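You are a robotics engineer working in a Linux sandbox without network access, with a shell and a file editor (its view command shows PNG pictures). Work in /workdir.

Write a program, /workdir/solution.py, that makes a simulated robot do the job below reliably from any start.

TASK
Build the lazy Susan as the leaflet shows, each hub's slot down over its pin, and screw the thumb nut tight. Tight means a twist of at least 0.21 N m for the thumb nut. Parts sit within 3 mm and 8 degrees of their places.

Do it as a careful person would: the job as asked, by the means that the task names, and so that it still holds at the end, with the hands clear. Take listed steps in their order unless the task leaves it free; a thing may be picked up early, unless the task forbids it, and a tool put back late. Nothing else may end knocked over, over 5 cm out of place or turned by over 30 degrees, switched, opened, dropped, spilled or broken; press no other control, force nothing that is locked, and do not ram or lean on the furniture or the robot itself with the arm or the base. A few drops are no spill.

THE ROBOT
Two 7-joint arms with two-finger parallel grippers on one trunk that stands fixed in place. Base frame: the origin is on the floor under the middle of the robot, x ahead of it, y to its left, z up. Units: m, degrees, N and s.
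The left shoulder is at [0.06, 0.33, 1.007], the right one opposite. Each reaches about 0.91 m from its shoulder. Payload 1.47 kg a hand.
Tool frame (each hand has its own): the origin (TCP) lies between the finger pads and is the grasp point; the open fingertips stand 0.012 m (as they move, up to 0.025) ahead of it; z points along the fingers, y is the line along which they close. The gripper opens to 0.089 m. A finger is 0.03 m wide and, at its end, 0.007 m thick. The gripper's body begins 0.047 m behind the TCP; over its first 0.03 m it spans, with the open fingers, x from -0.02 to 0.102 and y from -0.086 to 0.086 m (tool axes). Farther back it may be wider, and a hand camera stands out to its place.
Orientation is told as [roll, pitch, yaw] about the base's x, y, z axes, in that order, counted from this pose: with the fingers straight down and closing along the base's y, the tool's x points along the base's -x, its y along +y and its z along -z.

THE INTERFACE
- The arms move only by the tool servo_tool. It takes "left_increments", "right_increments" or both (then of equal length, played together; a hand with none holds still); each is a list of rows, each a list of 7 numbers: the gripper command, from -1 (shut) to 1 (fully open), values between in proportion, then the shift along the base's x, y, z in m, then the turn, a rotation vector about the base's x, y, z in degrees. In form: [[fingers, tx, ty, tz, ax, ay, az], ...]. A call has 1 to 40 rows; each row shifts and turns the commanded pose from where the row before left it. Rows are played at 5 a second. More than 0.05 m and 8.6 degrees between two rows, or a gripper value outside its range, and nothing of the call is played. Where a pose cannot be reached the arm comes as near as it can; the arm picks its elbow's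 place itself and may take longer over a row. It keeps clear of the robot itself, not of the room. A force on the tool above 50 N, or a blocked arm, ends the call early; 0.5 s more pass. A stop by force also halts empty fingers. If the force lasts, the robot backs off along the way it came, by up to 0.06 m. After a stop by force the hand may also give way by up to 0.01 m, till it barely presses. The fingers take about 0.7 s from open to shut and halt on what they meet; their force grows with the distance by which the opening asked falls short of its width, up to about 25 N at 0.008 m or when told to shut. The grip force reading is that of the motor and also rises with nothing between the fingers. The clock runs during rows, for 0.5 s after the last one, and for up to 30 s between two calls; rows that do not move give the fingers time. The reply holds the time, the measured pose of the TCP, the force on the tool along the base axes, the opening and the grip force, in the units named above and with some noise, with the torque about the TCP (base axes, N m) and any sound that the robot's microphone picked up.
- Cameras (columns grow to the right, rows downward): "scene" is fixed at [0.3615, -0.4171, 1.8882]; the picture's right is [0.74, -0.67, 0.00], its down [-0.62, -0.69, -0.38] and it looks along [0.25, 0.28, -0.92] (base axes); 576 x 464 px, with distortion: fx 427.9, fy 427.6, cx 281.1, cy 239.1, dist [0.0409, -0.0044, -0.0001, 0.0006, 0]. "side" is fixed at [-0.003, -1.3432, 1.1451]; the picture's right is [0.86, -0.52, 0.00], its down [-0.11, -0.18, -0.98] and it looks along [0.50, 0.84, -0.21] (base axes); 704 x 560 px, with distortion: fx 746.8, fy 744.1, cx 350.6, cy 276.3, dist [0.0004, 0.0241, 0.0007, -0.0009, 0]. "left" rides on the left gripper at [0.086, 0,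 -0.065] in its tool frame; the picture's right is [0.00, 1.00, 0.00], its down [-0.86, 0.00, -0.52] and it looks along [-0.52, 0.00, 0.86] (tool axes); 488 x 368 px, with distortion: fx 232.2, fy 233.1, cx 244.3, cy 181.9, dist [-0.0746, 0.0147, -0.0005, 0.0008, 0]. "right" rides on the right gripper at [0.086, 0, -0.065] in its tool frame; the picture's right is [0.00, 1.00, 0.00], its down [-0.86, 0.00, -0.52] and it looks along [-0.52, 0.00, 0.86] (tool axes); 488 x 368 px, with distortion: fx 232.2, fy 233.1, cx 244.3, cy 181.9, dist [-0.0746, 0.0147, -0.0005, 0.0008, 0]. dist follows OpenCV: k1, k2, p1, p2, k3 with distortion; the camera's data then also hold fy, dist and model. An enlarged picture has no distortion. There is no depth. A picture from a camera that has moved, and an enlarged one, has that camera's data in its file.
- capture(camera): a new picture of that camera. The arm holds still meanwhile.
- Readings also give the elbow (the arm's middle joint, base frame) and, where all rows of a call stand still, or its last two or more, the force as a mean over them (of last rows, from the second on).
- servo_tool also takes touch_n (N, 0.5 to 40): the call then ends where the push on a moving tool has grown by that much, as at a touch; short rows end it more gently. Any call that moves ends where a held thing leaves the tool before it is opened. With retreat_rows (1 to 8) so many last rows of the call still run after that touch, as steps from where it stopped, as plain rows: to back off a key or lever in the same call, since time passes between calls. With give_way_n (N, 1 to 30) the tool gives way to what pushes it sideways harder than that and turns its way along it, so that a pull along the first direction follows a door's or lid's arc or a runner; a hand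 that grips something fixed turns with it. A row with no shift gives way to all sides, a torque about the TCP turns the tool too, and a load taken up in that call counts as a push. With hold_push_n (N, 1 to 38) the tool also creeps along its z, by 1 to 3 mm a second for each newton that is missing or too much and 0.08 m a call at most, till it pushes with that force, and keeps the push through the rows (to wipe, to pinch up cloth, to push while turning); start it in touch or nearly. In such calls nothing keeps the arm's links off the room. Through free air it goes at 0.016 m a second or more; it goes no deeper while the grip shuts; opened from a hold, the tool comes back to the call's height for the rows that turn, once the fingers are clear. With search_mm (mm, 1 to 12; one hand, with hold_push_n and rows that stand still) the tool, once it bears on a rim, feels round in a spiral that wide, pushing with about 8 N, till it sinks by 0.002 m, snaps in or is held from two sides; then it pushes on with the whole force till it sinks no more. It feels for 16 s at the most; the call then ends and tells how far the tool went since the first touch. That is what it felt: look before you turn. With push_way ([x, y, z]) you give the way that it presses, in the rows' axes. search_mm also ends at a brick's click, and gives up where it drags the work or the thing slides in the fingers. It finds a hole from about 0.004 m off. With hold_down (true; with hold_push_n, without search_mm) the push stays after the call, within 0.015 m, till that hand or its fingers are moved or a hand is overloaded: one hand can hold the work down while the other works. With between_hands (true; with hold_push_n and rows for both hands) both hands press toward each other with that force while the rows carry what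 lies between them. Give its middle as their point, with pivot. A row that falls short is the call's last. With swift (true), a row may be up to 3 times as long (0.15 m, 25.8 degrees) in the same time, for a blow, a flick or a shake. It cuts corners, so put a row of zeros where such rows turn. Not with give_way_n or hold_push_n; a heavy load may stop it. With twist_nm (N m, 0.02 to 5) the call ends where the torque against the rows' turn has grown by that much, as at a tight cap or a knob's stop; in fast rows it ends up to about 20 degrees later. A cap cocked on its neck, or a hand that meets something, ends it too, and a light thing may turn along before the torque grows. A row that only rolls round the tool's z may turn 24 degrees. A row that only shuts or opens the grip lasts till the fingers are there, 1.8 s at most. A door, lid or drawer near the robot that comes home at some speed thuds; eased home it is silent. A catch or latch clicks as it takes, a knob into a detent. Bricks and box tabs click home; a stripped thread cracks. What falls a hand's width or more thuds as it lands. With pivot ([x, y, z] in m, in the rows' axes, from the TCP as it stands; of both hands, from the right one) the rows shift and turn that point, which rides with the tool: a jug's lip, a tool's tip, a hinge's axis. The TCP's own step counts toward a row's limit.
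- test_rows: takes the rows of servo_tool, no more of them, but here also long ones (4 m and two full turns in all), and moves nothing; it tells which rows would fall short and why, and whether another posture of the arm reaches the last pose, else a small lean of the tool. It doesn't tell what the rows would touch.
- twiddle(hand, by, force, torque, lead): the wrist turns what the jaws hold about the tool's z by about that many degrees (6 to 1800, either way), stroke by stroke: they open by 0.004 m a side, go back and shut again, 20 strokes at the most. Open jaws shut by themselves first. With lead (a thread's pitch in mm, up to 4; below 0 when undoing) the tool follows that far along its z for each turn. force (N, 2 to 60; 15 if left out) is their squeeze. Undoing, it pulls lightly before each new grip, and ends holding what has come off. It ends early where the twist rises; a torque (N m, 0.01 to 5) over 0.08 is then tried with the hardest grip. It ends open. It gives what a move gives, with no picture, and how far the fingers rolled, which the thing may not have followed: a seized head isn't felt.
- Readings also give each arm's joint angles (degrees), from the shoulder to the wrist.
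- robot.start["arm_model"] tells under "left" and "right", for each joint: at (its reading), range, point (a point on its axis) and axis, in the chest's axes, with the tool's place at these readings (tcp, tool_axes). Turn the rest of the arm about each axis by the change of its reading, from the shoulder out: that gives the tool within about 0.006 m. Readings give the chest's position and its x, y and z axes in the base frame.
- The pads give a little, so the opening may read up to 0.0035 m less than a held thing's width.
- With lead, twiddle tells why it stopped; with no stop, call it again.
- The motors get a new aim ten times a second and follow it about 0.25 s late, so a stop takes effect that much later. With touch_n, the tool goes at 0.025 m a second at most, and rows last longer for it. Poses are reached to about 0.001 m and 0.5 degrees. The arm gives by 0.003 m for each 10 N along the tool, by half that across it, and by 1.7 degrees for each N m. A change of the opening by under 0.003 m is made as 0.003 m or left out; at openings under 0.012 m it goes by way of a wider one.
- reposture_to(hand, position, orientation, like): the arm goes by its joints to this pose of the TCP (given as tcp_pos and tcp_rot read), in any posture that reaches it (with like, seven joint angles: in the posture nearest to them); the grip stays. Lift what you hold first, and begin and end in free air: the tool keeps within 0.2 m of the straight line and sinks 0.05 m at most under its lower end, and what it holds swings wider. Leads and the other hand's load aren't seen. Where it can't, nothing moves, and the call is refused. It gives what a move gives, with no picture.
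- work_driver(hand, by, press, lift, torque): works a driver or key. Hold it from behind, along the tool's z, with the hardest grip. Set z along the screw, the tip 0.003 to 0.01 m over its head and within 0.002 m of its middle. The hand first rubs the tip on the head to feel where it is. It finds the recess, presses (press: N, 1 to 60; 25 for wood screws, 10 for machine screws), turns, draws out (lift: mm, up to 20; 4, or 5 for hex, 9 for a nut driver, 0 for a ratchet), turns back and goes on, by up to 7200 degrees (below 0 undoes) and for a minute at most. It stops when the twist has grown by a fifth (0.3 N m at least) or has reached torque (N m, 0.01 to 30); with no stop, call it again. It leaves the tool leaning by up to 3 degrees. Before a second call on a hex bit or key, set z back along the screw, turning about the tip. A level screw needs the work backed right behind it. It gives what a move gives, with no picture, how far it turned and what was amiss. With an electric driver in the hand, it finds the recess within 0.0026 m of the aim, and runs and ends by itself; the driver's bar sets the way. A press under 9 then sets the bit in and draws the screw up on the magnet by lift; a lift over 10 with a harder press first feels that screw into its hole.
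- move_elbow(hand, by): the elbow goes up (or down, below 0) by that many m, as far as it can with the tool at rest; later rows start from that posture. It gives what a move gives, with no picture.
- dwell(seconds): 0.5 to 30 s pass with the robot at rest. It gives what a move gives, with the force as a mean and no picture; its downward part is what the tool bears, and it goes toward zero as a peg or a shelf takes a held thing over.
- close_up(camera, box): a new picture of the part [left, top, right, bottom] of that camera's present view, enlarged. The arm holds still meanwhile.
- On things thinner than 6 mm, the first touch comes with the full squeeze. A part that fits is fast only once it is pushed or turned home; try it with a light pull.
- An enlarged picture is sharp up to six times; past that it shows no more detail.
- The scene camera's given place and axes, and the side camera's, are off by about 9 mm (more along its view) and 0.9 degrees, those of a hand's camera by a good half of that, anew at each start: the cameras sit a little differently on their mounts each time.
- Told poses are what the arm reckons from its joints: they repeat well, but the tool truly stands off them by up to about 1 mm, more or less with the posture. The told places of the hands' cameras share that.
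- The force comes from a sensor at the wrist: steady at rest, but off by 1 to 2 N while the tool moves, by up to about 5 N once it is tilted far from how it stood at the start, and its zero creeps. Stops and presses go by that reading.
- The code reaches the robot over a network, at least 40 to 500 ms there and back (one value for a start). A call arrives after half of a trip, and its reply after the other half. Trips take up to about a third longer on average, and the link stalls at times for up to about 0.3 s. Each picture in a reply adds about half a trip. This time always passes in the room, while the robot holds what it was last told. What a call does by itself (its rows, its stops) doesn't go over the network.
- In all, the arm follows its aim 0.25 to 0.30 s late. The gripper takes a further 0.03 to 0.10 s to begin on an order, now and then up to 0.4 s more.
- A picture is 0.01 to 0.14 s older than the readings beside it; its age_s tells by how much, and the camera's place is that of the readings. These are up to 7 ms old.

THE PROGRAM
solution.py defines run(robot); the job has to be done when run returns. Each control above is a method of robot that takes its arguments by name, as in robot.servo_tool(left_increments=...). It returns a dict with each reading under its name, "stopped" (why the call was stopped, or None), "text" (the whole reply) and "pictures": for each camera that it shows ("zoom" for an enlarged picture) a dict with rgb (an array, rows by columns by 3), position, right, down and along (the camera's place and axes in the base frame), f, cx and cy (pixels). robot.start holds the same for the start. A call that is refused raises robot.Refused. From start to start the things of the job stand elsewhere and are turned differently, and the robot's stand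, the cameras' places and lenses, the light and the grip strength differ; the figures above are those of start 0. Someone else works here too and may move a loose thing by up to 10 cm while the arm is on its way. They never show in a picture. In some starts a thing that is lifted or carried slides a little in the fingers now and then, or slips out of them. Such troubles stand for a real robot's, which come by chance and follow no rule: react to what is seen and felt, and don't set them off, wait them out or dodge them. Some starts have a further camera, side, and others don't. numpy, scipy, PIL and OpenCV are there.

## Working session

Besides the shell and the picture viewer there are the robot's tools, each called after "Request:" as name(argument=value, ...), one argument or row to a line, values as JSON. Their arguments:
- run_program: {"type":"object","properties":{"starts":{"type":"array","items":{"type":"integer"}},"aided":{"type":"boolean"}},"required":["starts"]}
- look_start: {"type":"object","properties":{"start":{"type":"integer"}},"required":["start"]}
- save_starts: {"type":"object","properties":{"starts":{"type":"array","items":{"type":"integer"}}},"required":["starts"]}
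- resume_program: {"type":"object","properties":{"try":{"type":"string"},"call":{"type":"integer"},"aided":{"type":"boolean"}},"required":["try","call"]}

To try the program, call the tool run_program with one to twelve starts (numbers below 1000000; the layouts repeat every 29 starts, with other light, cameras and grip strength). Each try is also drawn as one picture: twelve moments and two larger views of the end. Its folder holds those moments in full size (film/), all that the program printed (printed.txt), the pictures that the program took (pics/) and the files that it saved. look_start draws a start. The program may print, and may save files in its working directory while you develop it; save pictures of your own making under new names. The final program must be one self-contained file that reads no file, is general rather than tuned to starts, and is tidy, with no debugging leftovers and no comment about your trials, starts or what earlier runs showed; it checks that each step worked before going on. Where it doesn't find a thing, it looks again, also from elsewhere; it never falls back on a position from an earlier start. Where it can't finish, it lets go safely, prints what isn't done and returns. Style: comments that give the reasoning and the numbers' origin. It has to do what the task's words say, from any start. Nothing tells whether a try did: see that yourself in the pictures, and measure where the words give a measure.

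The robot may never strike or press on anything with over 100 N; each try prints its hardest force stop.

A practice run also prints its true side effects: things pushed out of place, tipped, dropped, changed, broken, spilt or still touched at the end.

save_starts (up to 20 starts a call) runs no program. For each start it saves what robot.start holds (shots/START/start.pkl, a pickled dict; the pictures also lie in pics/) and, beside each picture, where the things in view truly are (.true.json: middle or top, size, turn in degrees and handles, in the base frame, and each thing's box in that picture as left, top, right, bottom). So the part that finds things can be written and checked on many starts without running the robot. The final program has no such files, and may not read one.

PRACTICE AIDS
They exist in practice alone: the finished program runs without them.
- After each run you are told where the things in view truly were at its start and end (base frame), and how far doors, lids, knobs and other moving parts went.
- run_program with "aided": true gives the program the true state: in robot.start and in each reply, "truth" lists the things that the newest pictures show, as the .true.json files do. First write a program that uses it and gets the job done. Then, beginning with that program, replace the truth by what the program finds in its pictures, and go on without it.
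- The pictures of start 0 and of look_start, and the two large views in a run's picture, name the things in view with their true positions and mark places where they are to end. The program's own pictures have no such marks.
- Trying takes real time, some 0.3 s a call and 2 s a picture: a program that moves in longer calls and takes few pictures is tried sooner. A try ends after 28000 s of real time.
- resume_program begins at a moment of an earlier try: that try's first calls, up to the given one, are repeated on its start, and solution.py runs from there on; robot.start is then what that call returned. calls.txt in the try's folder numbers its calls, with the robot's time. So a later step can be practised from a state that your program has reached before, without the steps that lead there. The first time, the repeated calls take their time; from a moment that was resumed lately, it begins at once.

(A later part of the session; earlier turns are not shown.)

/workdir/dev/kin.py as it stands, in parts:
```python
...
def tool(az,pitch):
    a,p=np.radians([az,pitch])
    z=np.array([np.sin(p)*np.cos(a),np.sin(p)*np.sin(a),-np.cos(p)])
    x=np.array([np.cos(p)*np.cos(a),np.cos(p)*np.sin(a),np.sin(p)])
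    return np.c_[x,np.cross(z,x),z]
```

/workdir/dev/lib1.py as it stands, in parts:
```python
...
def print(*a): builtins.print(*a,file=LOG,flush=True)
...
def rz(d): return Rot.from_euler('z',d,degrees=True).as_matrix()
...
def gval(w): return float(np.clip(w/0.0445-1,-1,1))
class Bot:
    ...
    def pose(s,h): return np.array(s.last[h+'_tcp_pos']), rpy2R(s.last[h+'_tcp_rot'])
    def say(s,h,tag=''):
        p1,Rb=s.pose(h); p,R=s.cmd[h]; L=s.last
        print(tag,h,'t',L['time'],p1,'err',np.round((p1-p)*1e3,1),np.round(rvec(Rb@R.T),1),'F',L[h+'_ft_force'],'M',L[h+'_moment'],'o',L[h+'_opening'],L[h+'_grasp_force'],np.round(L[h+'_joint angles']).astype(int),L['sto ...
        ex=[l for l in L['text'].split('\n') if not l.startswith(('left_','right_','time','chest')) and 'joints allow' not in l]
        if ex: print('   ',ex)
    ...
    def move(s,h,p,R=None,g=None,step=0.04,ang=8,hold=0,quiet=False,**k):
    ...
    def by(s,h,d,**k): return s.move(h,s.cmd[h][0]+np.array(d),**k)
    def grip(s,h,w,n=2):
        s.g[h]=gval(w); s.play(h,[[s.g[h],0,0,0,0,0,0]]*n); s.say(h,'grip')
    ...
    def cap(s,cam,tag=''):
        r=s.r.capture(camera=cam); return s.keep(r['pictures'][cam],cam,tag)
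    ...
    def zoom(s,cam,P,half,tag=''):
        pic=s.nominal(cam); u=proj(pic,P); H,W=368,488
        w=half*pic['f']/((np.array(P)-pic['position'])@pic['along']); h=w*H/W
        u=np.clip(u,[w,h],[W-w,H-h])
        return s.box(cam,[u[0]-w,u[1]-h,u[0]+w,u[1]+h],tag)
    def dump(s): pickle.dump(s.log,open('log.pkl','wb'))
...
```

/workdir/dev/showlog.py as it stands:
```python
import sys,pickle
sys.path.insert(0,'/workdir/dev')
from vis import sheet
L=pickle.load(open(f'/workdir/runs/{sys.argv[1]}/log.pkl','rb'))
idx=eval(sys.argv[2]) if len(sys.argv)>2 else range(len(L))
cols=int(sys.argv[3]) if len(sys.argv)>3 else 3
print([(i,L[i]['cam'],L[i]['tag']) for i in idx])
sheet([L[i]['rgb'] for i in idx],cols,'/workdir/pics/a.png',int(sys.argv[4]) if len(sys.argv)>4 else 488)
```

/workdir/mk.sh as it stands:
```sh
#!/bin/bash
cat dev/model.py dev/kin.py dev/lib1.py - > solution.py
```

```bash
cd /workdir; tail -3 runs/011_start7/calls.txt; ./mk.sh <<'E'
def run(robot):
    b=Bot(robot); h='right'
    H=np.array([0.7376,-0.1051,0.8015]); u=rz(-2)[:,0]
    b.cmd[h]=(np.array([0.6803,-0.1031,0.8218]),tool(-2,60))
    b.say(h)
    for i in range(9):
        b.by(h,u*0.002,step=0.002,hold=3,touch_n=6)
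        if b.last['stopped']: break
    b.zoom(h,H-u*0.015,0.04,'own'); b.zoom('left',H-u*0.02,0.05,'obs')
    b.grip(h,0.02)
    b.zoom('left',H-u*0.02,0.05,'obs')
    b.by(h,-u*0.03,step=0.01)
    b.zoom(h,H-u*0.015,0.04,'own'); b.zoom('left',H-u*0.02,0.05,'obs')
    print([ (t['name'],t['centre']) for t in b.last.get('truth',[])])
    b.dump()
E
```

```text
64 104.4 s capture
65 104.9 s close_up
66 105.2 s capture
```

Request:
resume_program(
  try="011_start7",
  call=66,
  aided=true,
)

```text
start 7: the program ran to its end; ended at 126 s after 16 calls; force stops 0; side effects: none; picture: runs/012_start7/film.png
truly, at the start (base frame, m): carousel base middle [0.737, -0.105, 0.761], turned -92.0 degrees; carousel pole middle [0.558, -0.1, 0.759], turned 5.0 degrees; shelf pin middle [0.703, 0.054, 0.757], turned -76.0 degrees; shelf hub middle [0.569, 0.124, 0.751], turned -102.0 degrees; bearing ring middle [0.56, 0.191, 0.744], turned -76.0 degrees; carousel shelf middle [0.755, 0.225, 0.755], turned -90.0 degrees; shelf collar middle [0.582, 0.265, 0.747], turned -96.0 degrees; shelf pin middle [0.674, -0.264, 0.757], turned -82.0 degrees; shelf hub middle [0.57, -0.314, 0.751], turned -103.0 degrees; bearing ring middle [0.595, -0.383, 0.744], turned -70.0 degrees; carousel shelf middle [0.784, -0.453, 0.755], turned -81.0 degrees; shelf collar middle [0.542, -0.489, 0.747], turned -88.0 degrees; pivot plate middle [0.574, 0.392, 0.746], turned -112.0 degrees; thumb nut middle [0.581, -0.59, 0.747], turned -67.0 degrees; pole rest middle [0.559, -0.099, 0.749], turned -85.0 degrees; pin rest middle [0.674, -0.263, 0.748], turned -82.0 degrees
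truly, at the end (base frame, m): carousel base middle [0.737, -0.105, 0.761], turned -92.0 degrees; carousel pole middle [0.737, -0.105, 0.892], turned 88.0 degrees; shelf pin middle [0.703, 0.054, 0.757], turned -76.0 degrees; shelf hub middle [0.569, 0.124, 0.751], turned -102.0 degrees; bearing ring middle [0.56, 0.191, 0.744], turned -76.0 degrees; carousel shelf middle [0.755, 0.225, 0.755], turned -90.0 degrees; shelf collar middle [0.582, 0.265, 0.747], turned -96.0 degrees; shelf pin middle [0.715, -0.104, 0.8], turned -91.0 degrees; shelf hub middle [0.57, -0.314, 0.751], turned -103.0 degrees; bearing ring middle [0.595, -0.383, 0.744], turned -70.0 degrees; carousel shelf middle [0.784, -0.453, 0.755], turned -81.0 degrees; shelf collar middle [0.542, -0.489, 0.747], turned -88.0 degrees; pivot plate middle [0.574, 0.392, 0.746], turned -112.0 degrees; thumb nut middle [0.581, -0.59, 0.747], turned -67.0 degrees; pin rest middle [0.703, 0.054, 0.748], turned -76.0 degrees; pole rest middle [0.558, -0.099, 0.749], turned -85.0 degrees
```

```bash
cd /workdir; cat runs/012_start7/log.txt; python3 dev/showlog.py 012_start7 "range(5)" 3 488
```

```text
 right t 105.2 [ 0.6804 -0.1037  0.8225] err [ 0.1 -0.6  0.7] [-0.3 -0.3  0.1] F [-0.1, -0.3, -0.1] M [0.02, -0.03, 0.03] o 0.0059 27.4 [ 10  54  32 106  49 -58 -42] 
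    ['taken']
 right t 107.2 [ 0.6827 -0.1037  0.8223] err [ 0.4 -0.5  0.5] [-0.3 -0.3  0.1] F [-0.1, -0.1, -0.3] M [0.0, -0.07, 0.02] o 0.0059 27.6 [ 10  54  32 105  49 -57 -42] 
 right t 108.9 [ 0.6849 -0.1036  0.8224] err [ 0.6 -0.4  0.6] [-0.3 -0.3  0.1] F [-0.2, -0.1, -0.2] M [0.01, -0.06, 0.0] o 0.0059 27.5 [ 10  54  32 105  49 -57 -42] 
 right t 110.7 [ 0.687  -0.1037  0.8223] err [ 0.7 -0.4  0.5] [-0.3 -0.3  0.1] F [-0.1, 0.0, -0.4] M [0.0, -0.08, -0.01] o 0.0059 27.1 [ 10  54  32 104  49 -57 -42] 
 right t 112.5 [ 0.6892 -0.1037  0.8224] err [ 0.9 -0.3  0.6] [-0.3 -0.3  0.1] F [-0.1, 0.0, -0.3] M [0.0, -0.06, 0.0] o 0.0059 27.2 [ 10  54  32 104  49 -57 -43] 
 right t 114.3 [ 0.6913 -0.1037  0.8221] err [ 1.  -0.3  0.3] [-0.3 -0.3  0.1] F [-0.1, 0.0, -0.4] M [0.0, -0.06, 0.0] o 0.0059 26.7 [ 10  55  32 103  49 -56 -43] 
 right t 116.2 [ 0.6923 -0.1036  0.822 ] err [ 0.  -0.1  0.2] [-0.3 -0.3  0.1] F [-0.1, -0.1, -0.3] M [0.0, -0.06, 0.02] o 0.0059 27.6 [ 10  55  32 103  49 -56 -43] 
 right t 118.0 [ 0.6948 -0.1037  0.8222] err [ 0.5 -0.1  0.4] [-0.3 -0.3  0.1] F [0.0, -0.2, -0.2] M [0.0, -0.04, 0.0] o 0.0059 26.7 [ 10  55  32 102  49 -56 -43] 
 right t 119.8 [ 0.697  -0.1037  0.8224] err [ 0.7 -0.   0.6] [-0.3 -0.3  0.1] F [-0.1, -0.2, -0.2] M [0.01, -0.05, 0.01] o 0.0059 27.0 [ 11  55  31 102  49 -56 -44] 
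 right t 121.6 [ 0.6992 -0.1037  0.8223] err [0.9 0.  0.5] [-0.3 -0.3  0.1] F [0.2, -0.2, -0.2] M [0.01, -0.03, 0.01] o 0.0059 27.5 [ 11  55  31 101  50 -55 -44] 
grip right t 123.7 [ 0.6992 -0.1037  0.8224] err [0.9 0.  0.6] [-0.3 -0.3  0.1] F [-0.1, -0.2, -0.2] M [0.01, -0.07, 0.03] o 0.0199 0.1 [ 11  55  31 101  50 -55 -44] 
 right t 125.5 [ 0.6689 -0.1027  0.8221] err [ 0.6 -0.   0.3] [-0.3 -0.4  0.1] F [0.1, -0.2, 0.0] M [0.02, -0.03, 0.03] o 0.0199 0.1 [ 10  53  32 108  48 -59 -40] 
[('carousel base', [0.737, -0.105, 0.761]), ('carousel pole', [0.737, -0.105, 0.892]), ('shelf pin', [0.703, 0.054, 0.757]), ('shelf hub', [0.569, 0.124, 0.751]), ('bearing ring', [0.56, 0.191, 0.744]), ('carousel shelf', [0.755, 0.225, 0.755]), ('shelf collar', [0.582, 0.265, 0.747]), ('shelf pin', [0.715, -0.104, 0.8]), ('shelf hub', [0.57, -0.314, 0.751]), ('bearing ring', [0.595, -0.383, 0.744]), ('carousel shelf', [0.784, -0.453, 0.755]), ('shelf collar', [0.542, -0.489, 0.747]), ('pivot plate', [0.574, 0.392, 0.746]), ('thumb nut', [0.581, -0.59, 0.747]), ('pin rest', [0.703, 0.054, 0.748]), ('pole rest', [0.558, -0.099, 0.749])]
[(0, 'right', 'own'), (1, 'left', 'obs'), (2, 'left', 'obs'), (3, 'right', 'own'), (4, 'left', 'obs')]
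```

View /workdir/pics/a.png

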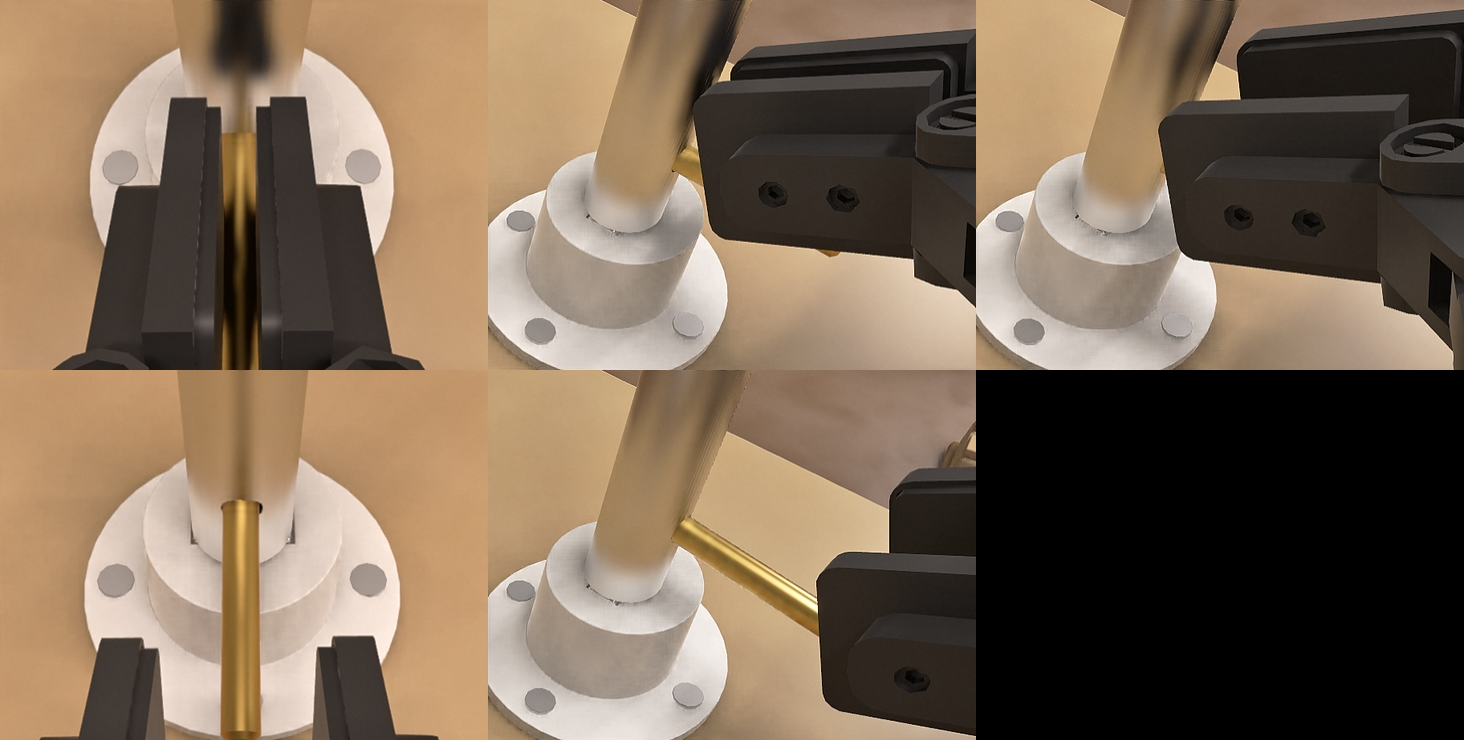

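```bash
cd /workdir; tail -1 runs/012_start7/calls.txt; cat > dev/lib2.py <<'E'
def tipz(w): return 0.012-0.04204+np.sqrt(0.055**2-(w/2-0.009)**2)
UP=np.array([0,0,1.])
def pick(b,h,c,az,dia,low,tag):
    R=tool(az,60); u=rz(az)[:,0]; c=np.array(c)
    corner=R@[-0.015,0,tipz(dia)]
    p=np.r_[c[:2],low]+0.0015*u-corner
    b.move(h,p-0.07*u+UP*0.06,R,g=gval(dia+0.016)); b.cap(h,tag+'far'); b.zoom(h,c,dia*1.1 if tag!='shelf' else 0.05,tag+'far')
    b.move(h,p+UP*0.035); b.zoom(h,c,0.045,tag+'over')
    b.move(h,p+UP*0.006,step=0.02); b.move(h,p,step=0.002,touch_n=3)
    b.grip(h,0,3); p1,R1=b.pose(h); b.by(h,UP*0.04,step=0.015,hold=3); b.zoom(h,c+UP*0.04,0.045,tag+'held')
    return R1.T@(c-p1)
def tell(b,*names): print([(t['name'],t['centre'],t['yaw'],t['tilt']) for t in b.last.get('truth',[]) if any(n in t['name'] for n in names)])
def thread(b,h,rel,az,half,S,seat,tag,obs=None):
    R=tool(az,60); top=np.r_[S,1.0275+half+0.006]
    p,_=b.cmd[h]
    b.move(h,np.r_[p[:2]-[0.03,0],(top-R@rel)[2]+0.015]); b.move(h,top-R@rel+UP*0.015,R); b.move(h,top-R@rel,step=0.01,hold=2)
    b.zoom(h,top,0.045,tag+'hover')
    if obs: b.zoom(obs,top-UP*0.015,0.05,tag+'hoverobs')
    b.move(h,np.r_[S,1.0067+half+0.003]-R@rel,step=0.005,touch_n=4); b.zoom(h,top-UP*0.02,0.045,tag+'hover2')
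    b.move(h,np.r_[S,1.0067-half-0.003]-R@rel,step=0.003,touch_n=4,hold=2)
    b.move(h,np.r_[S,seat+half+0.015]-R@rel,step=0.015,hold=2)
    b.move(h,np.r_[S,seat+half-0.012]-R@rel,step=0.002,touch_n=4)
    b.by(h,[0,0,0],hold=3); print('bottom',b.pose(h)[0]+R@rel-UP*half)
    b.zoom(h,b.pose(h)[0]+R@rel,0.045,tag+'seat')
def leave(b,h,dia,tag):
    b.grip(h,dia+0.016,3); p,R=b.cmd[h]; u=R[:,2]*[1,1,0]/0.866
    b.move(h,p-u*0.06+UP*0.03); b.zoom(h,p+u*0.013-UP*0.02,0.05,tag+'left'); tell(b,tag,'base','pole')
E
sed -i 's#dev/lib1.py#dev/lib1.py dev/lib2.py#' mk.sh
./mk.sh <<'E'
def run(robot):
    b=Bot(robot); h='right'
    S=np.array([0.7376,-0.1048]); H=np.r_[S,0.8012]; u=rz(-2)[:,0]; R=tool(-2,60)
    b.cmd[h]=(b.pose(h)[0],R)
    face=R@[-0.001,0,tipz(0)]
    b.move(h,H-u*0.055-face); b.grip(h,0,3)
    b.move(h,H-u*0.025-face,step=0.003,touch_n=5,hold=2)
    b.zoom('left',H-u*0.02,0.05,'obs'); tell(b,'pin')
    b.by(h,-u*0.05+UP*0.02,g=gval(0.06)); b.zoom(h,H,0.05,'own'); tell(b,'pin')
    b.move('left',[0.60,0.10,0.90],tool(-50,62))
    b.by(h,[-0.05,-0.1,0.03])
    rel=pick(b,h,[0.570,-0.314,0.751],-13+15,0.044,0.745,'hub')
    b.move('left',[0.66,0.0,1.0],tool(-50,64))
    thread(b,h,rel,-2+15,0.011,S,0.795,'hub','left')
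    leave(b,h,0.044,'hub')
    b.dump()
E
```

```text
82 126.1 s close_up
```

Request:
resume_program(
  try="012_start7",
  call=82,
  aided=true,
)

```text
start 7: the program ran to its end; ended at 174 s after 34 calls; force stops 0; side effects: none; picture: runs/013_start7/film.png
truly, at the start (base frame, m): carousel base middle [0.737, -0.105, 0.761], turned -92.0 degrees; carousel pole middle [0.558, -0.1, 0.759], turned 5.0 degrees; shelf pin middle [0.703, 0.054, 0.757], turned -76.0 degrees; shelf hub middle [0.569, 0.124, 0.751], turned -102.0 degrees; bearing ring middle [0.56, 0.191, 0.744], turned -76.0 degrees; carousel shelf middle [0.755, 0.225, 0.755], turned -90.0 degrees; shelf collar middle [0.582, 0.265, 0.747], turned -96.0 degrees; shelf pin middle [0.674, -0.264, 0.757], turned -82.0 degrees; shelf hub middle [0.57, -0.314, 0.751], turned -103.0 degrees; bearing ring middle [0.595, -0.383, 0.744], turned -70.0 degrees; carousel shelf middle [0.784, -0.453, 0.755], turned -81.0 degrees; shelf collar middle [0.542, -0.489, 0.747], turned -88.0 degrees; pivot plate middle [0.574, 0.392, 0.746], turned -112.0 degrees; thumb nut middle [0.581, -0.59, 0.747], turned -67.0 degrees; pole rest middle [0.559, -0.099, 0.749], turned -85.0 degrees; pin rest middle [0.674, -0.263, 0.748], turned -82.0 degrees
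truly, at the end (base frame, m): carousel base middle [0.738, -0.105, 0.761], turned -92.0 degrees; carousel pole middle [0.738, -0.105, 0.892], turned 88.0 degrees; shelf pin middle [0.703, 0.054, 0.757], turned -76.0 degrees; shelf hub middle [0.569, 0.124, 0.751], turned -102.0 degrees; bearing ring middle [0.56, 0.191, 0.744], turned -76.0 degrees; carousel shelf middle [0.755, 0.225, 0.755], turned -90.0 degrees; shelf collar middle [0.582, 0.265, 0.747], turned -96.0 degrees; shelf pin middle [0.717, -0.104, 0.801], turned -92.0 degrees; shelf hub middle [0.738, -0.105, 0.806], turned -93.0 degrees; bearing ring middle [0.595, -0.383, 0.744], turned -70.0 degrees; carousel shelf middle [0.784, -0.453, 0.755], turned -81.0 degrees; shelf collar middle [0.542, -0.489, 0.747], turned -88.0 degrees; pivot plate middle [0.574, 0.392, 0.746], turned -112.0 degrees; thumb nut middle [0.581, -0.59, 0.747], turned -67.0 degrees; pole rest middle [0.558, -0.099, 0.749], turned -85.0 degrees; pin rest middle [0.674, -0.264, 0.748], turned -82.0 degrees
```

```bash
cd /workdir; cut -c1-210 runs/013_start7/log.txt; python3 dev/showlog.py 013_start7 "range(12)" 4 400
```

```text
 right t 127.2 [ 0.6616 -0.1025  0.8139] err [-0.6 -0.3 -0.3] [-0.3 -0.3  0.1] F [-0.1, -0.2, -0.2] M [0.01, -0.06, 0.04] o 0.0199 0.0 [ 10  54  32 109  48 -60 -39] 
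grip right t 128.9 [ 0.6616 -0.1026  0.8137] err [-0.6 -0.4 -0.5] [-0.4 -0.3 -0. ] F [0.1, -0.1, -0.1] M [0.01, -0.03, 0.01] o 0.0 22.5 [ 10  54  32 109  48 -60 -38] 
 right t 130.7 [ 0.6718 -0.1024  0.8141] err [0. 0. 0.] [0. 0. 0.] F [-0.3, -0.1, -0.2] M [0.01, -0.08, 0.01] o 0.0 23.0 [ 11  54  32 107  48 -59 -40] stopped in row 6 (right hand): the force on the tool change
    ["stopped in row 6 (right hand): the force on the tool changed by as much as was asked; the commanded pose now lies on the row's line, as far along as the tool got"]
[('shelf pin', [0.703, 0.054, 0.757], -76.0, 90), ('shelf pin', [0.717, -0.103, 0.801], -93.0, 94), ('pin rest', [0.703, 0.054, 0.748], -76.0, 0), ('pin rest', [0.674, -0.264, 0.748], -82.0, 0)]
 right t 132.4 [ 0.6215 -0.1009  0.8339] err [-0.3 -0.2 -0.2] [ 0.1 -0.   0.3] F [0.0, -0.2, -0.4] M [0.01, -0.09, 0.02] o 0.0599 0.0 [ 10  48  34 119  50 -63 -35] 
[('shelf pin', [0.703, 0.054, 0.757], -76.0, 90), ('shelf pin', [0.717, -0.103, 0.801], -93.0, 94), ('pin rest', [0.703, 0.054, 0.748], -76.0, 0), ('pin rest', [0.674, -0.264, 0.748], -82.0, 0)]
 left t 134.4 [0.5996 0.1002 0.8999] err [-0.4  0.2 -0.1] [-0.1  0.1  0. ] F [-0.5, -0.5, -0.2] M [0.0, -0.06, 0.09] o 0.0888 0.2 [-16  31  20 128 -60 -40  16] 
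 right t 135.8 [ 0.5708 -0.2008  0.8643] err [-1.  -0.1  0.2] [ 0.1 -0.1  0.3] F [-0.1, 0.0, 0.3] M [0.0, 0.0, -0.01] o 0.0599 0.0 [ -6  32  38 144  39 -63 -24] 
 right t 137.4 [ 0.4878 -0.3172  0.83  ] err [-1.  -0.4  0.3] [-0.1  0.2 -0.3] F [-0.5, -0.9, -0.4] M [0.07, -0.12, 0.09] o 0.0599 0.1 [-27  32  29 166   5 -75 -16] 
 right t 139.5 [ 0.5579 -0.3148  0.8047] err [-0.8 -0.4  0. ] [-0.1  0.1 -0.2] F [0.0, -0.1, -0.2] M [0.01, -0.04, 0.0] o 0.0599 0.1 [-24  40  27 151   5 -68 -19] 
 right t 141.2 [ 0.5578 -0.3139  0.7758] err [-0.9  0.5  0.1] [-0.1  0.1 -0.2] F [-0.3, 0.0, 0.0] M [0.01, -0.04, 0.0] o 0.0599 0.1 [-22  47  25 148   4 -72 -20] 
 right t 142.8 [ 0.558  -0.3145  0.7702] err [-0.7 -0.1  0.5] [-0.1  0.1 -0.3] F [-0.1, 0.0, -0.1] M [0.0, -0.05, 0.0] o 0.0599 0.0 [-22  48  24 148   3 -72 -20] 
grip right t 144.6 [ 0.5581 -0.3145  0.7703] err [-0.6 -0.1  0.6] [-0.   0.1 -0.2] F [-0.3, -0.1, 0.1] M [0.01, -0.04, 0.0] o 0.0423 28.0 [-22  48  24 148   3 -72 -20] 
 right t 146.6 [ 0.5581 -0.3141  0.81  ] err [-0.6  0.3  0.3] [-0.  -0.  -0.2] F [0.0, 0.1, -0.5] M [-0.01, -0.05, -0.01] o 0.0423 27.5 [-23  39  27 152   5 -68 -18] 
 left t 148.5 [0.6613 0.0011 1.0003] err [1.3 1.1 0.3] [0.2 0.1 0.2] F [-0.4, -0.3, 0.1] M [0.02, -0.03, 0.06] o 0.0888 0.1 [-17  35  37 103 -81 -20  45] 
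 right t 150.9 [ 0.5281 -0.3151  1.0787] err [-0.6 -0.7 -0.1] [ 0.2  0.  -0.2] F [0.0, -0.1, -0.5] M [0.01, -0.05, 0.01] o 0.0423 27.5 [  1 -29  -9 155 -44  -8  36] 
 right t 154.3 [ 0.7258 -0.1088  1.0776] err [-0.2 -1.2 -1.2] [ 0.3  0.1 -0.2] F [0.0, -0.2, -0.4] M [0.03, -0.04, 0.04] o 0.0423 27.7 [-140  -17  154  110  -16   -6   24] 
 right t 156.7 [ 0.7258 -0.1079  1.0635] err [-0.2 -0.3 -0.3] [ 0.3  0.1 -0.2] F [-0.2, -0.3, -0.3] M [0.03, -0.04, 0.05] o 0.0423 27.9 [-138  -18  152  111  -15   -8   24] 
 right t 159.2 [ 0.726  -0.108   1.0391] err [ 0.  -0.4 -0.9] [ 0.3  0.1 -0.2] F [-0.3, -0.2, -0.2] M [0.01, -0.05, 0.02] o 0.0423 27.8 [-137  -21  151  112  -15  -11   25] 
 right t 162.7 [ 0.7258 -0.1081  1.0114] err [-0.2 -0.5 -0.6] [ 0.3  0.1 -0.2] F [-0.1, -0.3, -0.4] M [0.02, -0.05, 0.03] o 0.0423 28.1 [-136  -24  150  114  -14  -15   25] 
 right t 166.3 [ 0.7256 -0.108   0.8399] err [-0.4 -0.4 -0.4] [ 0.3  0.1 -0.3] F [-0.2, -0.2, -0.3] M [0.01, -0.06, 0.03] o 0.0423 27.9 [-136  -49  149  112   -7  -36   30] 
 right t 169.1 [ 0.7258 -0.1079  0.8262] err [0. 0. 0.] [0. 0. 0.] F [0.1, 0.2, 0.6] M [0.0, -0.06, -0.01] o 0.0423 27.4 [-136  -51  149  111   -6  -37   31] stopped in row 10 (right hand): the force on the too
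    ["stopped in row 10 (right hand): the force on the tool changed by as much as was asked; the commanded pose now lies on the row's line, as far along as the tool got"]
 right t 170.7 [ 0.7257 -0.1078  0.8262] err [-0.1  0.1  0. ] [0. 0. 0.] F [-0.1, 0.1, 0.6] M [0.0, -0.06, -0.01] o 0.0423 27.9 [-136  -51  149  111   -6  -37   31] 
bottom [ 0.7373 -0.105   0.7959]
grip right t 172.6 [ 0.7253 -0.1079  0.8263] err [-0.5  0.   0.1] [-0.1  0.1  0.2] F [-0.4, -0.1, -0.2] M [0.01, -0.1, 0.0] o 0.0596 0.0 [-136  -51  149  111   -7  -37   31] 
 right t 174.0 [ 0.6667 -0.1213  0.8558] err [-0.6  0.1 -0.4] [-0.1  0.1  0.2] F [-0.3, 0.0, -0.2] M [0.0, -0.08, -0.01] o 0.0596 0.1 [-129  -41  144  127   -6  -41   29] 
[('carousel base', [0.738, -0.105, 0.761], -92.0, 0), ('carousel pole', [0.738, -0.105, 0.892], 88.0, 0), ('shelf hub', [0.569, 0.124, 0.751], -102.0, 0), ('shelf hub', [0.738, -0.105, 0.806], -93.0, 4), ('poleTraceback (most recent call last):
  File "/workdir/dev/showlog.py", line 7, in <module>
    print([(i,L[i]['cam'],L[i]['tag']) for i in idx])
              ~^^^
IndexError: list index out of range
```

View /workdir/pics/a.png

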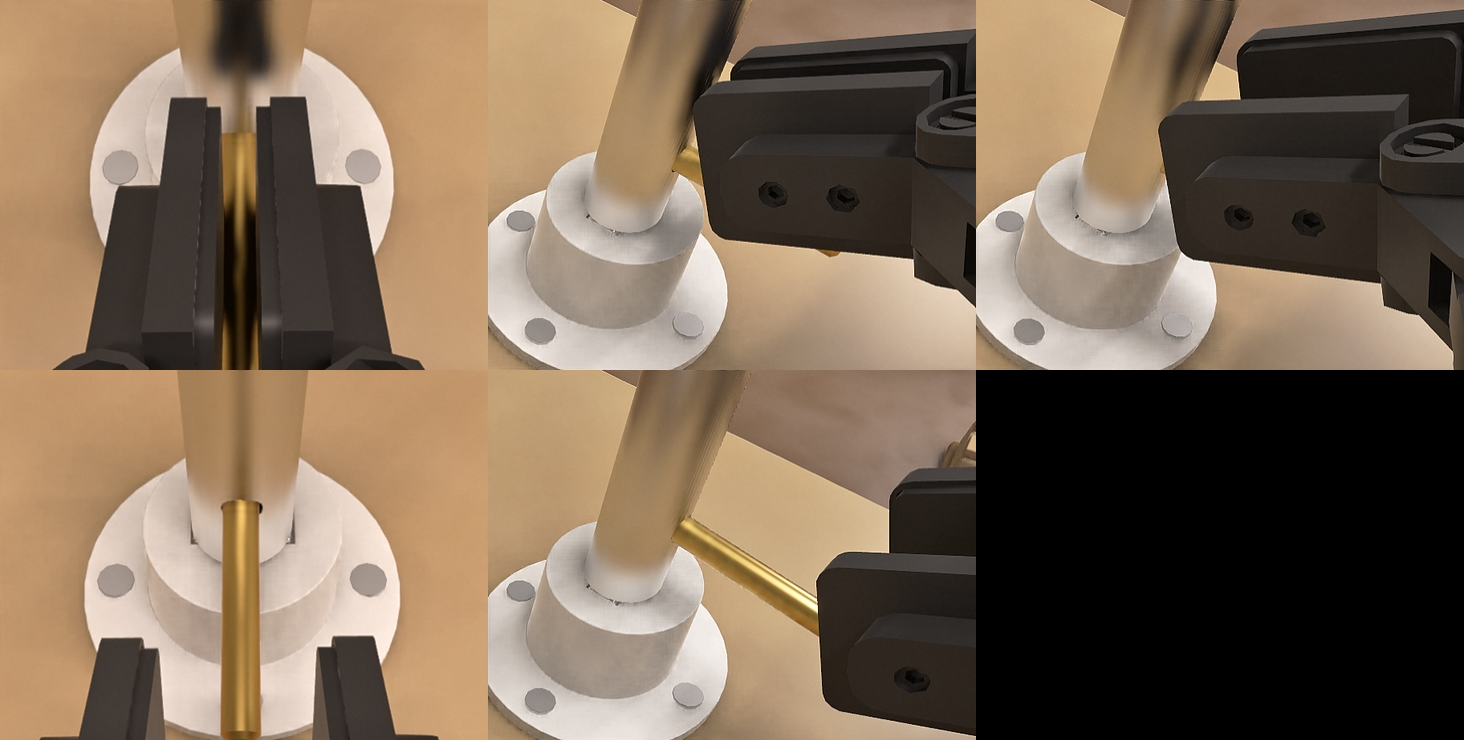

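```bash
cd /workdir; python3 dev/showlog.py 013_start7 "range(len(L))" 4 400
```

```text
[(0, 'left', 'obs'), (1, 'right', 'own'), (2, 'right', 'hubfar'), (3, 'right', 'hubfar'), (4, 'right', 'hubover'), (5, 'right', 'hubheld'), (6, 'right', 'hubhover'), (7, 'left', 'hubhoverobs'), (8, 'right', 'hubhover2'), (9, 'right', 'hubseat'), (10, 'right', 'hubleft')]
```

View /workdir/pics/a.png

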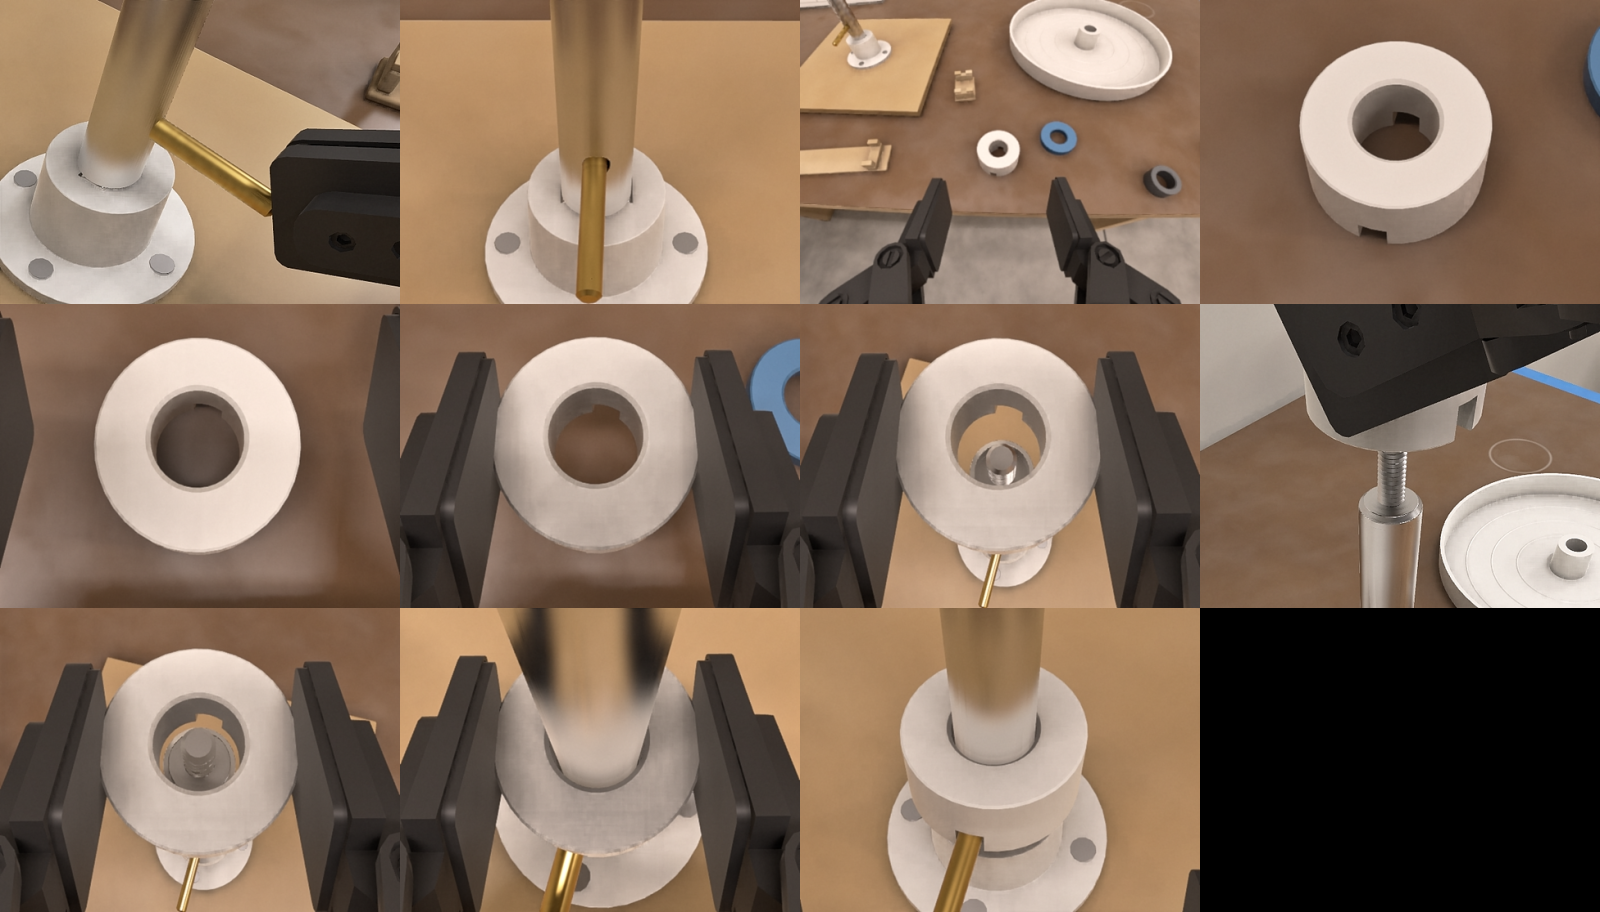

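```bash
cd /workdir; ./mk.sh <<'E'
def run(robot):
    b=Bot(robot); h='right'
    S=np.array([0.7376,-0.1048]); H=np.r_[S,0.8012]; u=rz(-2)[:,0]; R=tool(-2,80)
    b.cmd[h]=(b.pose(h)[0],tool(-2,60))
    face=R@[0,0,tipz(0)]
    b.move(h,H-u*0.060-face,R); b.grip(h,0,3)
    for d in (0.047,0.040,0.033):
        b.move(h,H-u*(d+0.002)-face,step=0.004,quiet=True)
        b.move(h,H-u*(d-0.008)-face+UP*0.0015,step=0.002,touch_n=2.5,hold=2)
        b.zoom('left',H-u*0.02,0.05,'obs'); tell(b,'shelf pin')
        if b.last['stopped']: break
    b.by(h,-u*0.05+UP*0.02,R=tool(-2,60),g=gval(0.06)); b.zoom(h,H,0.05,'own'); tell(b,'shelf pin','base')
    b.dump()
E
```

```text
(no output)
```

Request:
resume_program(
  try="012_start7",
  call=82,
  aided=true,
)

```text
start 7: the program ran to its end; ended at 134 s after 7 calls; force stops 0; side effects: none; picture: runs/014_start7/film.png
truly, at the start (base frame, m): carousel base middle [0.737, -0.105, 0.761], turned -92.0 degrees; carousel pole middle [0.558, -0.1, 0.759], turned 5.0 degrees; shelf pin middle [0.703, 0.054, 0.757], turned -76.0 degrees; shelf hub middle [0.569, 0.124, 0.751], turned -102.0 degrees; bearing ring middle [0.56, 0.191, 0.744], turned -76.0 degrees; carousel shelf middle [0.755, 0.225, 0.755], turned -90.0 degrees; shelf collar middle [0.582, 0.265, 0.747], turned -96.0 degrees; shelf pin middle [0.674, -0.264, 0.757], turned -82.0 degrees; shelf hub middle [0.57, -0.314, 0.751], turned -103.0 degrees; bearing ring middle [0.595, -0.383, 0.744], turned -70.0 degrees; carousel shelf middle [0.784, -0.453, 0.755], turned -81.0 degrees; shelf collar middle [0.542, -0.489, 0.747], turned -88.0 degrees; pivot plate middle [0.574, 0.392, 0.746], turned -112.0 degrees; thumb nut middle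 [0.581, -0.59, 0.747], turned -67.0 degrees; pole rest middle [0.559, -0.099, 0.749], turned -85.0 degrees; pin rest middle [0.674, -0.263, 0.748], turned -82.0 degrees
truly, at the end (base frame, m): carousel base middle [0.737, -0.105, 0.761], turned -92.0 degrees; carousel pole middle [0.737, -0.105, 0.892], turned 88.0 degrees; shelf pin middle [0.703, 0.054, 0.757], turned -76.0 degrees; shelf hub middle [0.569, 0.124, 0.751], turned -102.0 degrees; bearing ring middle [0.56, 0.191, 0.744], turned -76.0 degrees; carousel shelf middle [0.755, 0.225, 0.755], turned -90.0 degrees; shelf pin middle [0.716, -0.104, 0.801], turned -92.0 degrees; shelf hub middle [0.57, -0.314, 0.751], turned -103.0 degrees; bearing ring middle [0.595, -0.383, 0.744], turned -70.0 degrees; carousel shelf middle [0.784, -0.453, 0.755], turned -81.0 degrees; shelf collar middle [0.542, -0.489, 0.747], turned -88.0 degrees; pivot plate middle [0.574, 0.392, 0.746], turned -112.0 degrees; thumb nut middle [0.581, -0.59, 0.747], turned -67.0 degrees; pin rest middle [0.703, 0.054, 0.748], turned -76.0 degrees; pole rest middle [0.558, -0.099, 0.749], turned -85.0 degrees; pin rest middle [0.674, -0.264, 0.748], turned -82.0 degrees
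```

```bash
cd /workdir; r=$(ls runs|tail -1); cut -c1-190 runs/$r/log.txt; tail -1 runs/$r/calls.txt; python3 dev/showlog.py $r "range(len(L))" 4 400
```

```text
 right t 127.6 [ 0.6535 -0.1015  0.8059] err [-0.3  0.4  0.5] [-0.  -0.1  0.2] F [-0.1, -0.1, -0.3] M [0.01, -0.11, 0.01] o 0.0199 0.1 [ 14  67  26 105  29 -83 -26] 
grip right t 129.2 [ 0.6534 -0.1018  0.8055] err [-0.4  0.1  0.1] [-0.1 -0.2  0.2] F [-0.1, -0.2, -0.2] M [0.02, -0.08, 0.03] o 0.0 22.5 [ 14  67  26 105  29 -83 -26] 
 right t 132.2 [ 0.6679 -0.1019  0.8064] err [0. 0. 0.] [0. 0. 0.] F [-0.4, 0.0, -0.3] M [0.0, -0.1, -0.02] o 0.0 23.3 [ 14  68  25 103  29 -81 -26] stopped in row 4 (right hand): the force 
    ["stopped in row 4 (right hand): the force on the tool changed by as much as was asked; the commanded pose now lies on the row's line, as far along as the tool got"]
[('shelf pin', [0.703, 0.054, 0.757], -76.0, 90), ('shelf pin', [0.716, -0.104, 0.801], -92.0, 94)]
 right t 134.0 [ 0.6177 -0.101   0.8258] err [-0.2 -0.8 -0.6] [-0.3 -0.3  0.1] F [0.2, -0.1, 0.1] M [0.02, -0.01, 0.0] o 0.0599 0.0 [  9  50  36 119  49 -65 -35] 
[('carousel base', [0.737, -0.105, 0.761], -92.0, 0), ('shelf pin', [0.703, 0.054, 0.757], -76.0, 90), ('shelf pin', [0.716, -0.104, 0.801], -92.0, 94)]
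89 134.2 s close_up
[(0, 'left', 'obs'), (1, 'right', 'own')]
```

View /workdir/pics/a.png

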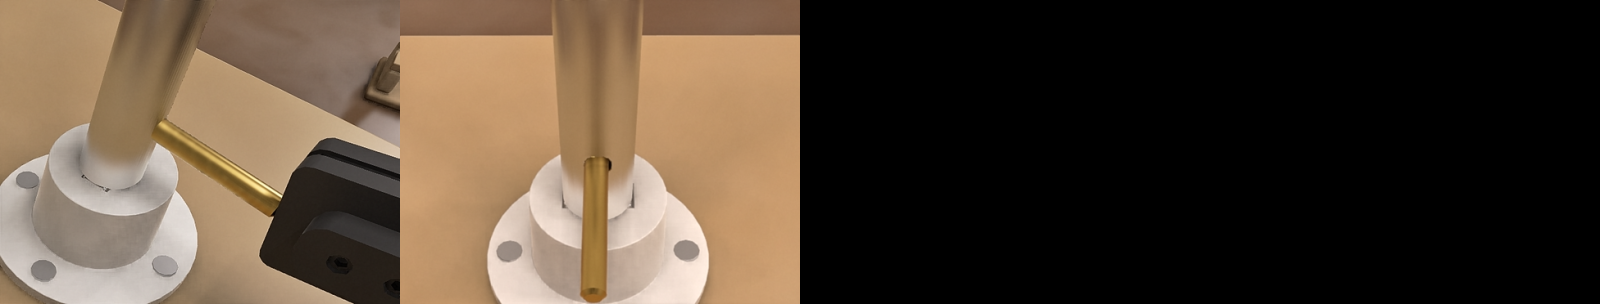

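```bash
cd /workdir; ./mk.sh <<'E'
def run(robot):
    b=Bot(robot); h='right'
    S=np.array([0.7376,-0.1048]); H=np.r_[S,0.8012]; u=rz(-2)[:,0]; R=tool(-2,75)
    b.cmd[h]=(b.pose(h)[0],tool(-2,60))
    face=R@[-0.004,0,tipz(0)]
    b.move(h,H-u*0.060-face,R); b.grip(h,0,3)
    for d,l,sl in ((0.0475,0.006,0.45),(0.0415,0.007,0.25),(0.0345,0.0055,0.2),(0.029,0.004,0.2)):
        b.move(h,H-u*(d+0.003)-face-UP*0.003*sl,step=0.004,quiet=True)
        b.move(h,H-u*(d-l)-face+UP*l*sl,step=0.003,touch_n=2.5,hold=2)
        b.zoom('left',H-u*0.02,0.05,'obs'); tell(b,'shelf pin')
        b.by(h,-u*0.003,quiet=True)
    b.by(h,-u*0.05+UP*0.02,R=tool(-2,60),g=gval(0.06)); b.zoom(h,H,0.05,'own'); tell(b,'shelf pin','base')
    b.dump()
E
```

```text
(no output)
```

Request:
resume_program(
  try="012_start7",
  call=82,
  aided=true,
)

```text
start 7: the program ran to its end; ended at 148 s after 20 calls; force stops 0; side effects: none; picture: runs/015_start7/film.png
truly, at the start (base frame, m): carousel base middle [0.737, -0.105, 0.761], turned -92.0 degrees; carousel pole middle [0.558, -0.1, 0.759], turned 5.0 degrees; shelf pin middle [0.703, 0.054, 0.757], turned -76.0 degrees; shelf hub middle [0.569, 0.124, 0.751], turned -102.0 degrees; bearing ring middle [0.56, 0.191, 0.744], turned -76.0 degrees; carousel shelf middle [0.755, 0.225, 0.755], turned -90.0 degrees; shelf collar middle [0.582, 0.265, 0.747], turned -96.0 degrees; shelf pin middle [0.674, -0.264, 0.757], turned -82.0 degrees; shelf hub middle [0.57, -0.314, 0.751], turned -103.0 degrees; bearing ring middle [0.595, -0.383, 0.744], turned -70.0 degrees; carousel shelf middle [0.784, -0.453, 0.755], turned -81.0 degrees; shelf collar middle [0.542, -0.489, 0.747], turned -88.0 degrees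; pivot plate middle [0.574, 0.392, 0.746], turned -112.0 degrees; thumb nut middle [0.581, -0.59, 0.747], turned -67.0 degrees; pole rest middle [0.559, -0.099, 0.749], turned -85.0 degrees; pin rest middle [0.674, -0.263, 0.748], turned -82.0 degrees
truly, at the end (base frame, m): carousel base middle [0.737, -0.105, 0.761], turned -92.0 degrees; carousel pole middle [0.737, -0.105, 0.892], turned 88.0 degrees; shelf pin middle [0.703, 0.054, 0.757], turned -76.0 degrees; shelf hub middle [0.569, 0.124, 0.751], turned -102.0 degrees; bearing ring middle [0.56, 0.191, 0.744], turned -76.0 degrees; carousel shelf middle [0.755, 0.225, 0.755], turned -90.0 degrees; shelf pin middle [0.737, -0.105, 0.802], turned -92.0 degrees; shelf hub middle [0.57, -0.314, 0.751], turned -103.0 degrees; bearing ring middle [0.595, -0.383, 0.744], turned -70.0 degrees; carousel shelf middle [0.784, -0.453, 0.755], turned -81.0 degrees; shelf collar middle [0.542, -0.489, 0.747], turned -88.0 degrees; pivot plate middle [0.574, 0.392, 0.746], turned -112.0 degrees; thumb nut middle [0.581, -0.59, 0.747], turned -67.0 degrees; pin rest middle [0.703, 0.054, 0.748], turned -76.0 degrees; pole rest middle [0.558, -0.099, 0.749], turned -85.0 degrees; pin rest middle [0.674, -0.264, 0.748], turned -82.0 degrees
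```

```bash
cd /workdir; r=$(ls runs|tail -1); cut -c1-190 runs/$r/log.txt; tail -1 runs/$r/calls.txt; python3 dev/showlog.py $r "range(len(L))" 5 320
```

```text
 right t 127.5 [ 0.6554 -0.1022  0.8114] err [ 0.1 -0.3  0.1] [ 0.  -0.1 -0.2] F [0.0, 0.1, -0.2] M [0.01, -0.06, 0.0] o 0.0199 0.1 [ 14  62  27 108  33 -77 -28] 
grip right t 129.0 [ 0.6552 -0.1022  0.811 ] err [-0.1 -0.3 -0.3] [-0.  -0.1 -0.2] F [0.1, -0.2, -0.2] M [0.01, -0.07, 0.03] o 0.0 23.1 [ 14  63  27 108  33 -77 -27] 
 right t 132.1 [ 0.6696 -0.1023  0.8131] err [0. 0. 0.] [0. 0. 0.] F [-0.2, 0.1, -0.2] M [-0.01, -0.07, -0.03] o 0.0 23.1 [ 13  63  28 105  33 -76 -29] stopped in row 5 (right hand): the for
    ["stopped in row 5 (right hand): the force on the tool changed by as much as was asked; the commanded pose now lies on the row's line, as far along as the tool got"]
[('shelf pin', [0.703, 0.054, 0.757], -76.0, 90), ('shelf pin', [0.718, -0.104, 0.801], -92.0, 94)]
 right t 136.0 [ 0.6715 -0.1021  0.8101] err [0. 0. 0.] [0. 0. 0.] F [-0.2, 0.0, -0.4] M [0.0, -0.1, 0.0] o 0.0 22.6 [ 13  64  27 104  33 -75 -29] stopped in row 2 (right hand): the force on
    ["stopped in row 2 (right hand): the force on the tool changed by as much as was asked; the commanded pose now lies on the row's line, as far along as the tool got"]
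[('shelf pin', [0.703, 0.054, 0.757], -76.0, 90), ('shelf pin', [0.721, -0.104, 0.801], -93.0, 93)]
 right t 140.2 [ 0.6802 -0.1027  0.8119] err [0. 0. 0.] [0. 0. 0.] F [0.1, -0.1, -0.3] M [-0.01, -0.07, 0.01] o 0.0 22.9 [ 13  64  27 103  33 -74 -29] stopped in row 3 (right hand): the forc
    ["stopped in row 3 (right hand): the force on the tool changed by as much as was asked; the commanded pose now lies on the row's line, as far along as the tool got"]
[('shelf pin', [0.703, 0.054, 0.757], -76.0, 90), ('shelf pin', [0.73, -0.104, 0.802], -93.0, 90)]
 right t 144.5 [ 0.6897 -0.1039  0.8118] err [-0.6 -0.8 -0.3] [0.  0.1 0.1] F [-0.1, -0.1, -0.1] M [0.0, -0.06, -0.01] o 0.0 22.7 [ 14  64  26 101  33 -72 -30] 
[('shelf pin', [0.703, 0.054, 0.757], -76.0, 90), ('shelf pin', [0.737, -0.105, 0.802], -92.0, 90)]
 right t 147.2 [ 0.637  -0.1013  0.8321] err [-0.3 -0.  -0. ] [0.2 0.2 0. ] F [-0.1, 0.1, -0.2] M [0.01, -0.06, -0.01] o 0.0599 0.1 [ 10  49  34 116  50 -61 -37] 
[('carousel base', [0.737, -0.105, 0.761], -92.0, 0), ('shelf pin', [0.703, 0.054, 0.757], -76.0, 90), ('shelf pin', [0.737, -0.105, 0.802], -92.0, 90)]
102 147.5 s close_up
[(0, 'left', 'obs'), (1, 'left', 'obs'), (2, 'left', 'obs'), (3, 'left', 'obs'), (4, 'right', 'own')]
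```

View /workdir/pics/a.png

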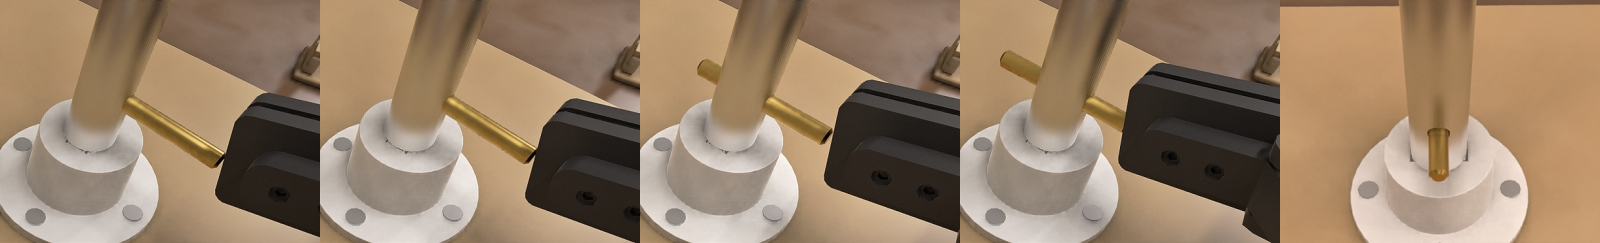

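```bash
cd /workdir; ./mk.sh <<'E'
def run(robot):
    b=Bot(robot); h='right'
    S=np.array([0.7376,-0.1048]); H=np.r_[S,0.8012]; u=rz(-2)[:,0]; R=tool(-2,75)
    b.cmd[h]=(b.pose(h)[0],tool(-2,60))
    face=R@[-0.004,0,tipz(0)]
    b.move(h,H-u*0.060-face,R); b.grip(h,0,3)
    b.move(h,H-u*0.049-face-UP*0.001,step=0.004,hold=2)
    for i in range(20):
        b.by(h,u*0.001+UP*(0.0007 if i<6 else 0),hold=3,quiet=True)
        F=b.last[h+'_ft_force']; print(i,b.pose(h)[0],F,b.last[h+'_moment'])
        if np.linalg.norm(F)>4 or i%3==0:
            b.zoom('left',H-u*0.025,0.035,'obs'); tell(b,'shelf pin')
        if np.linalg.norm(F)>4: break
    b.dump()
E
```

```text
(no output)
```

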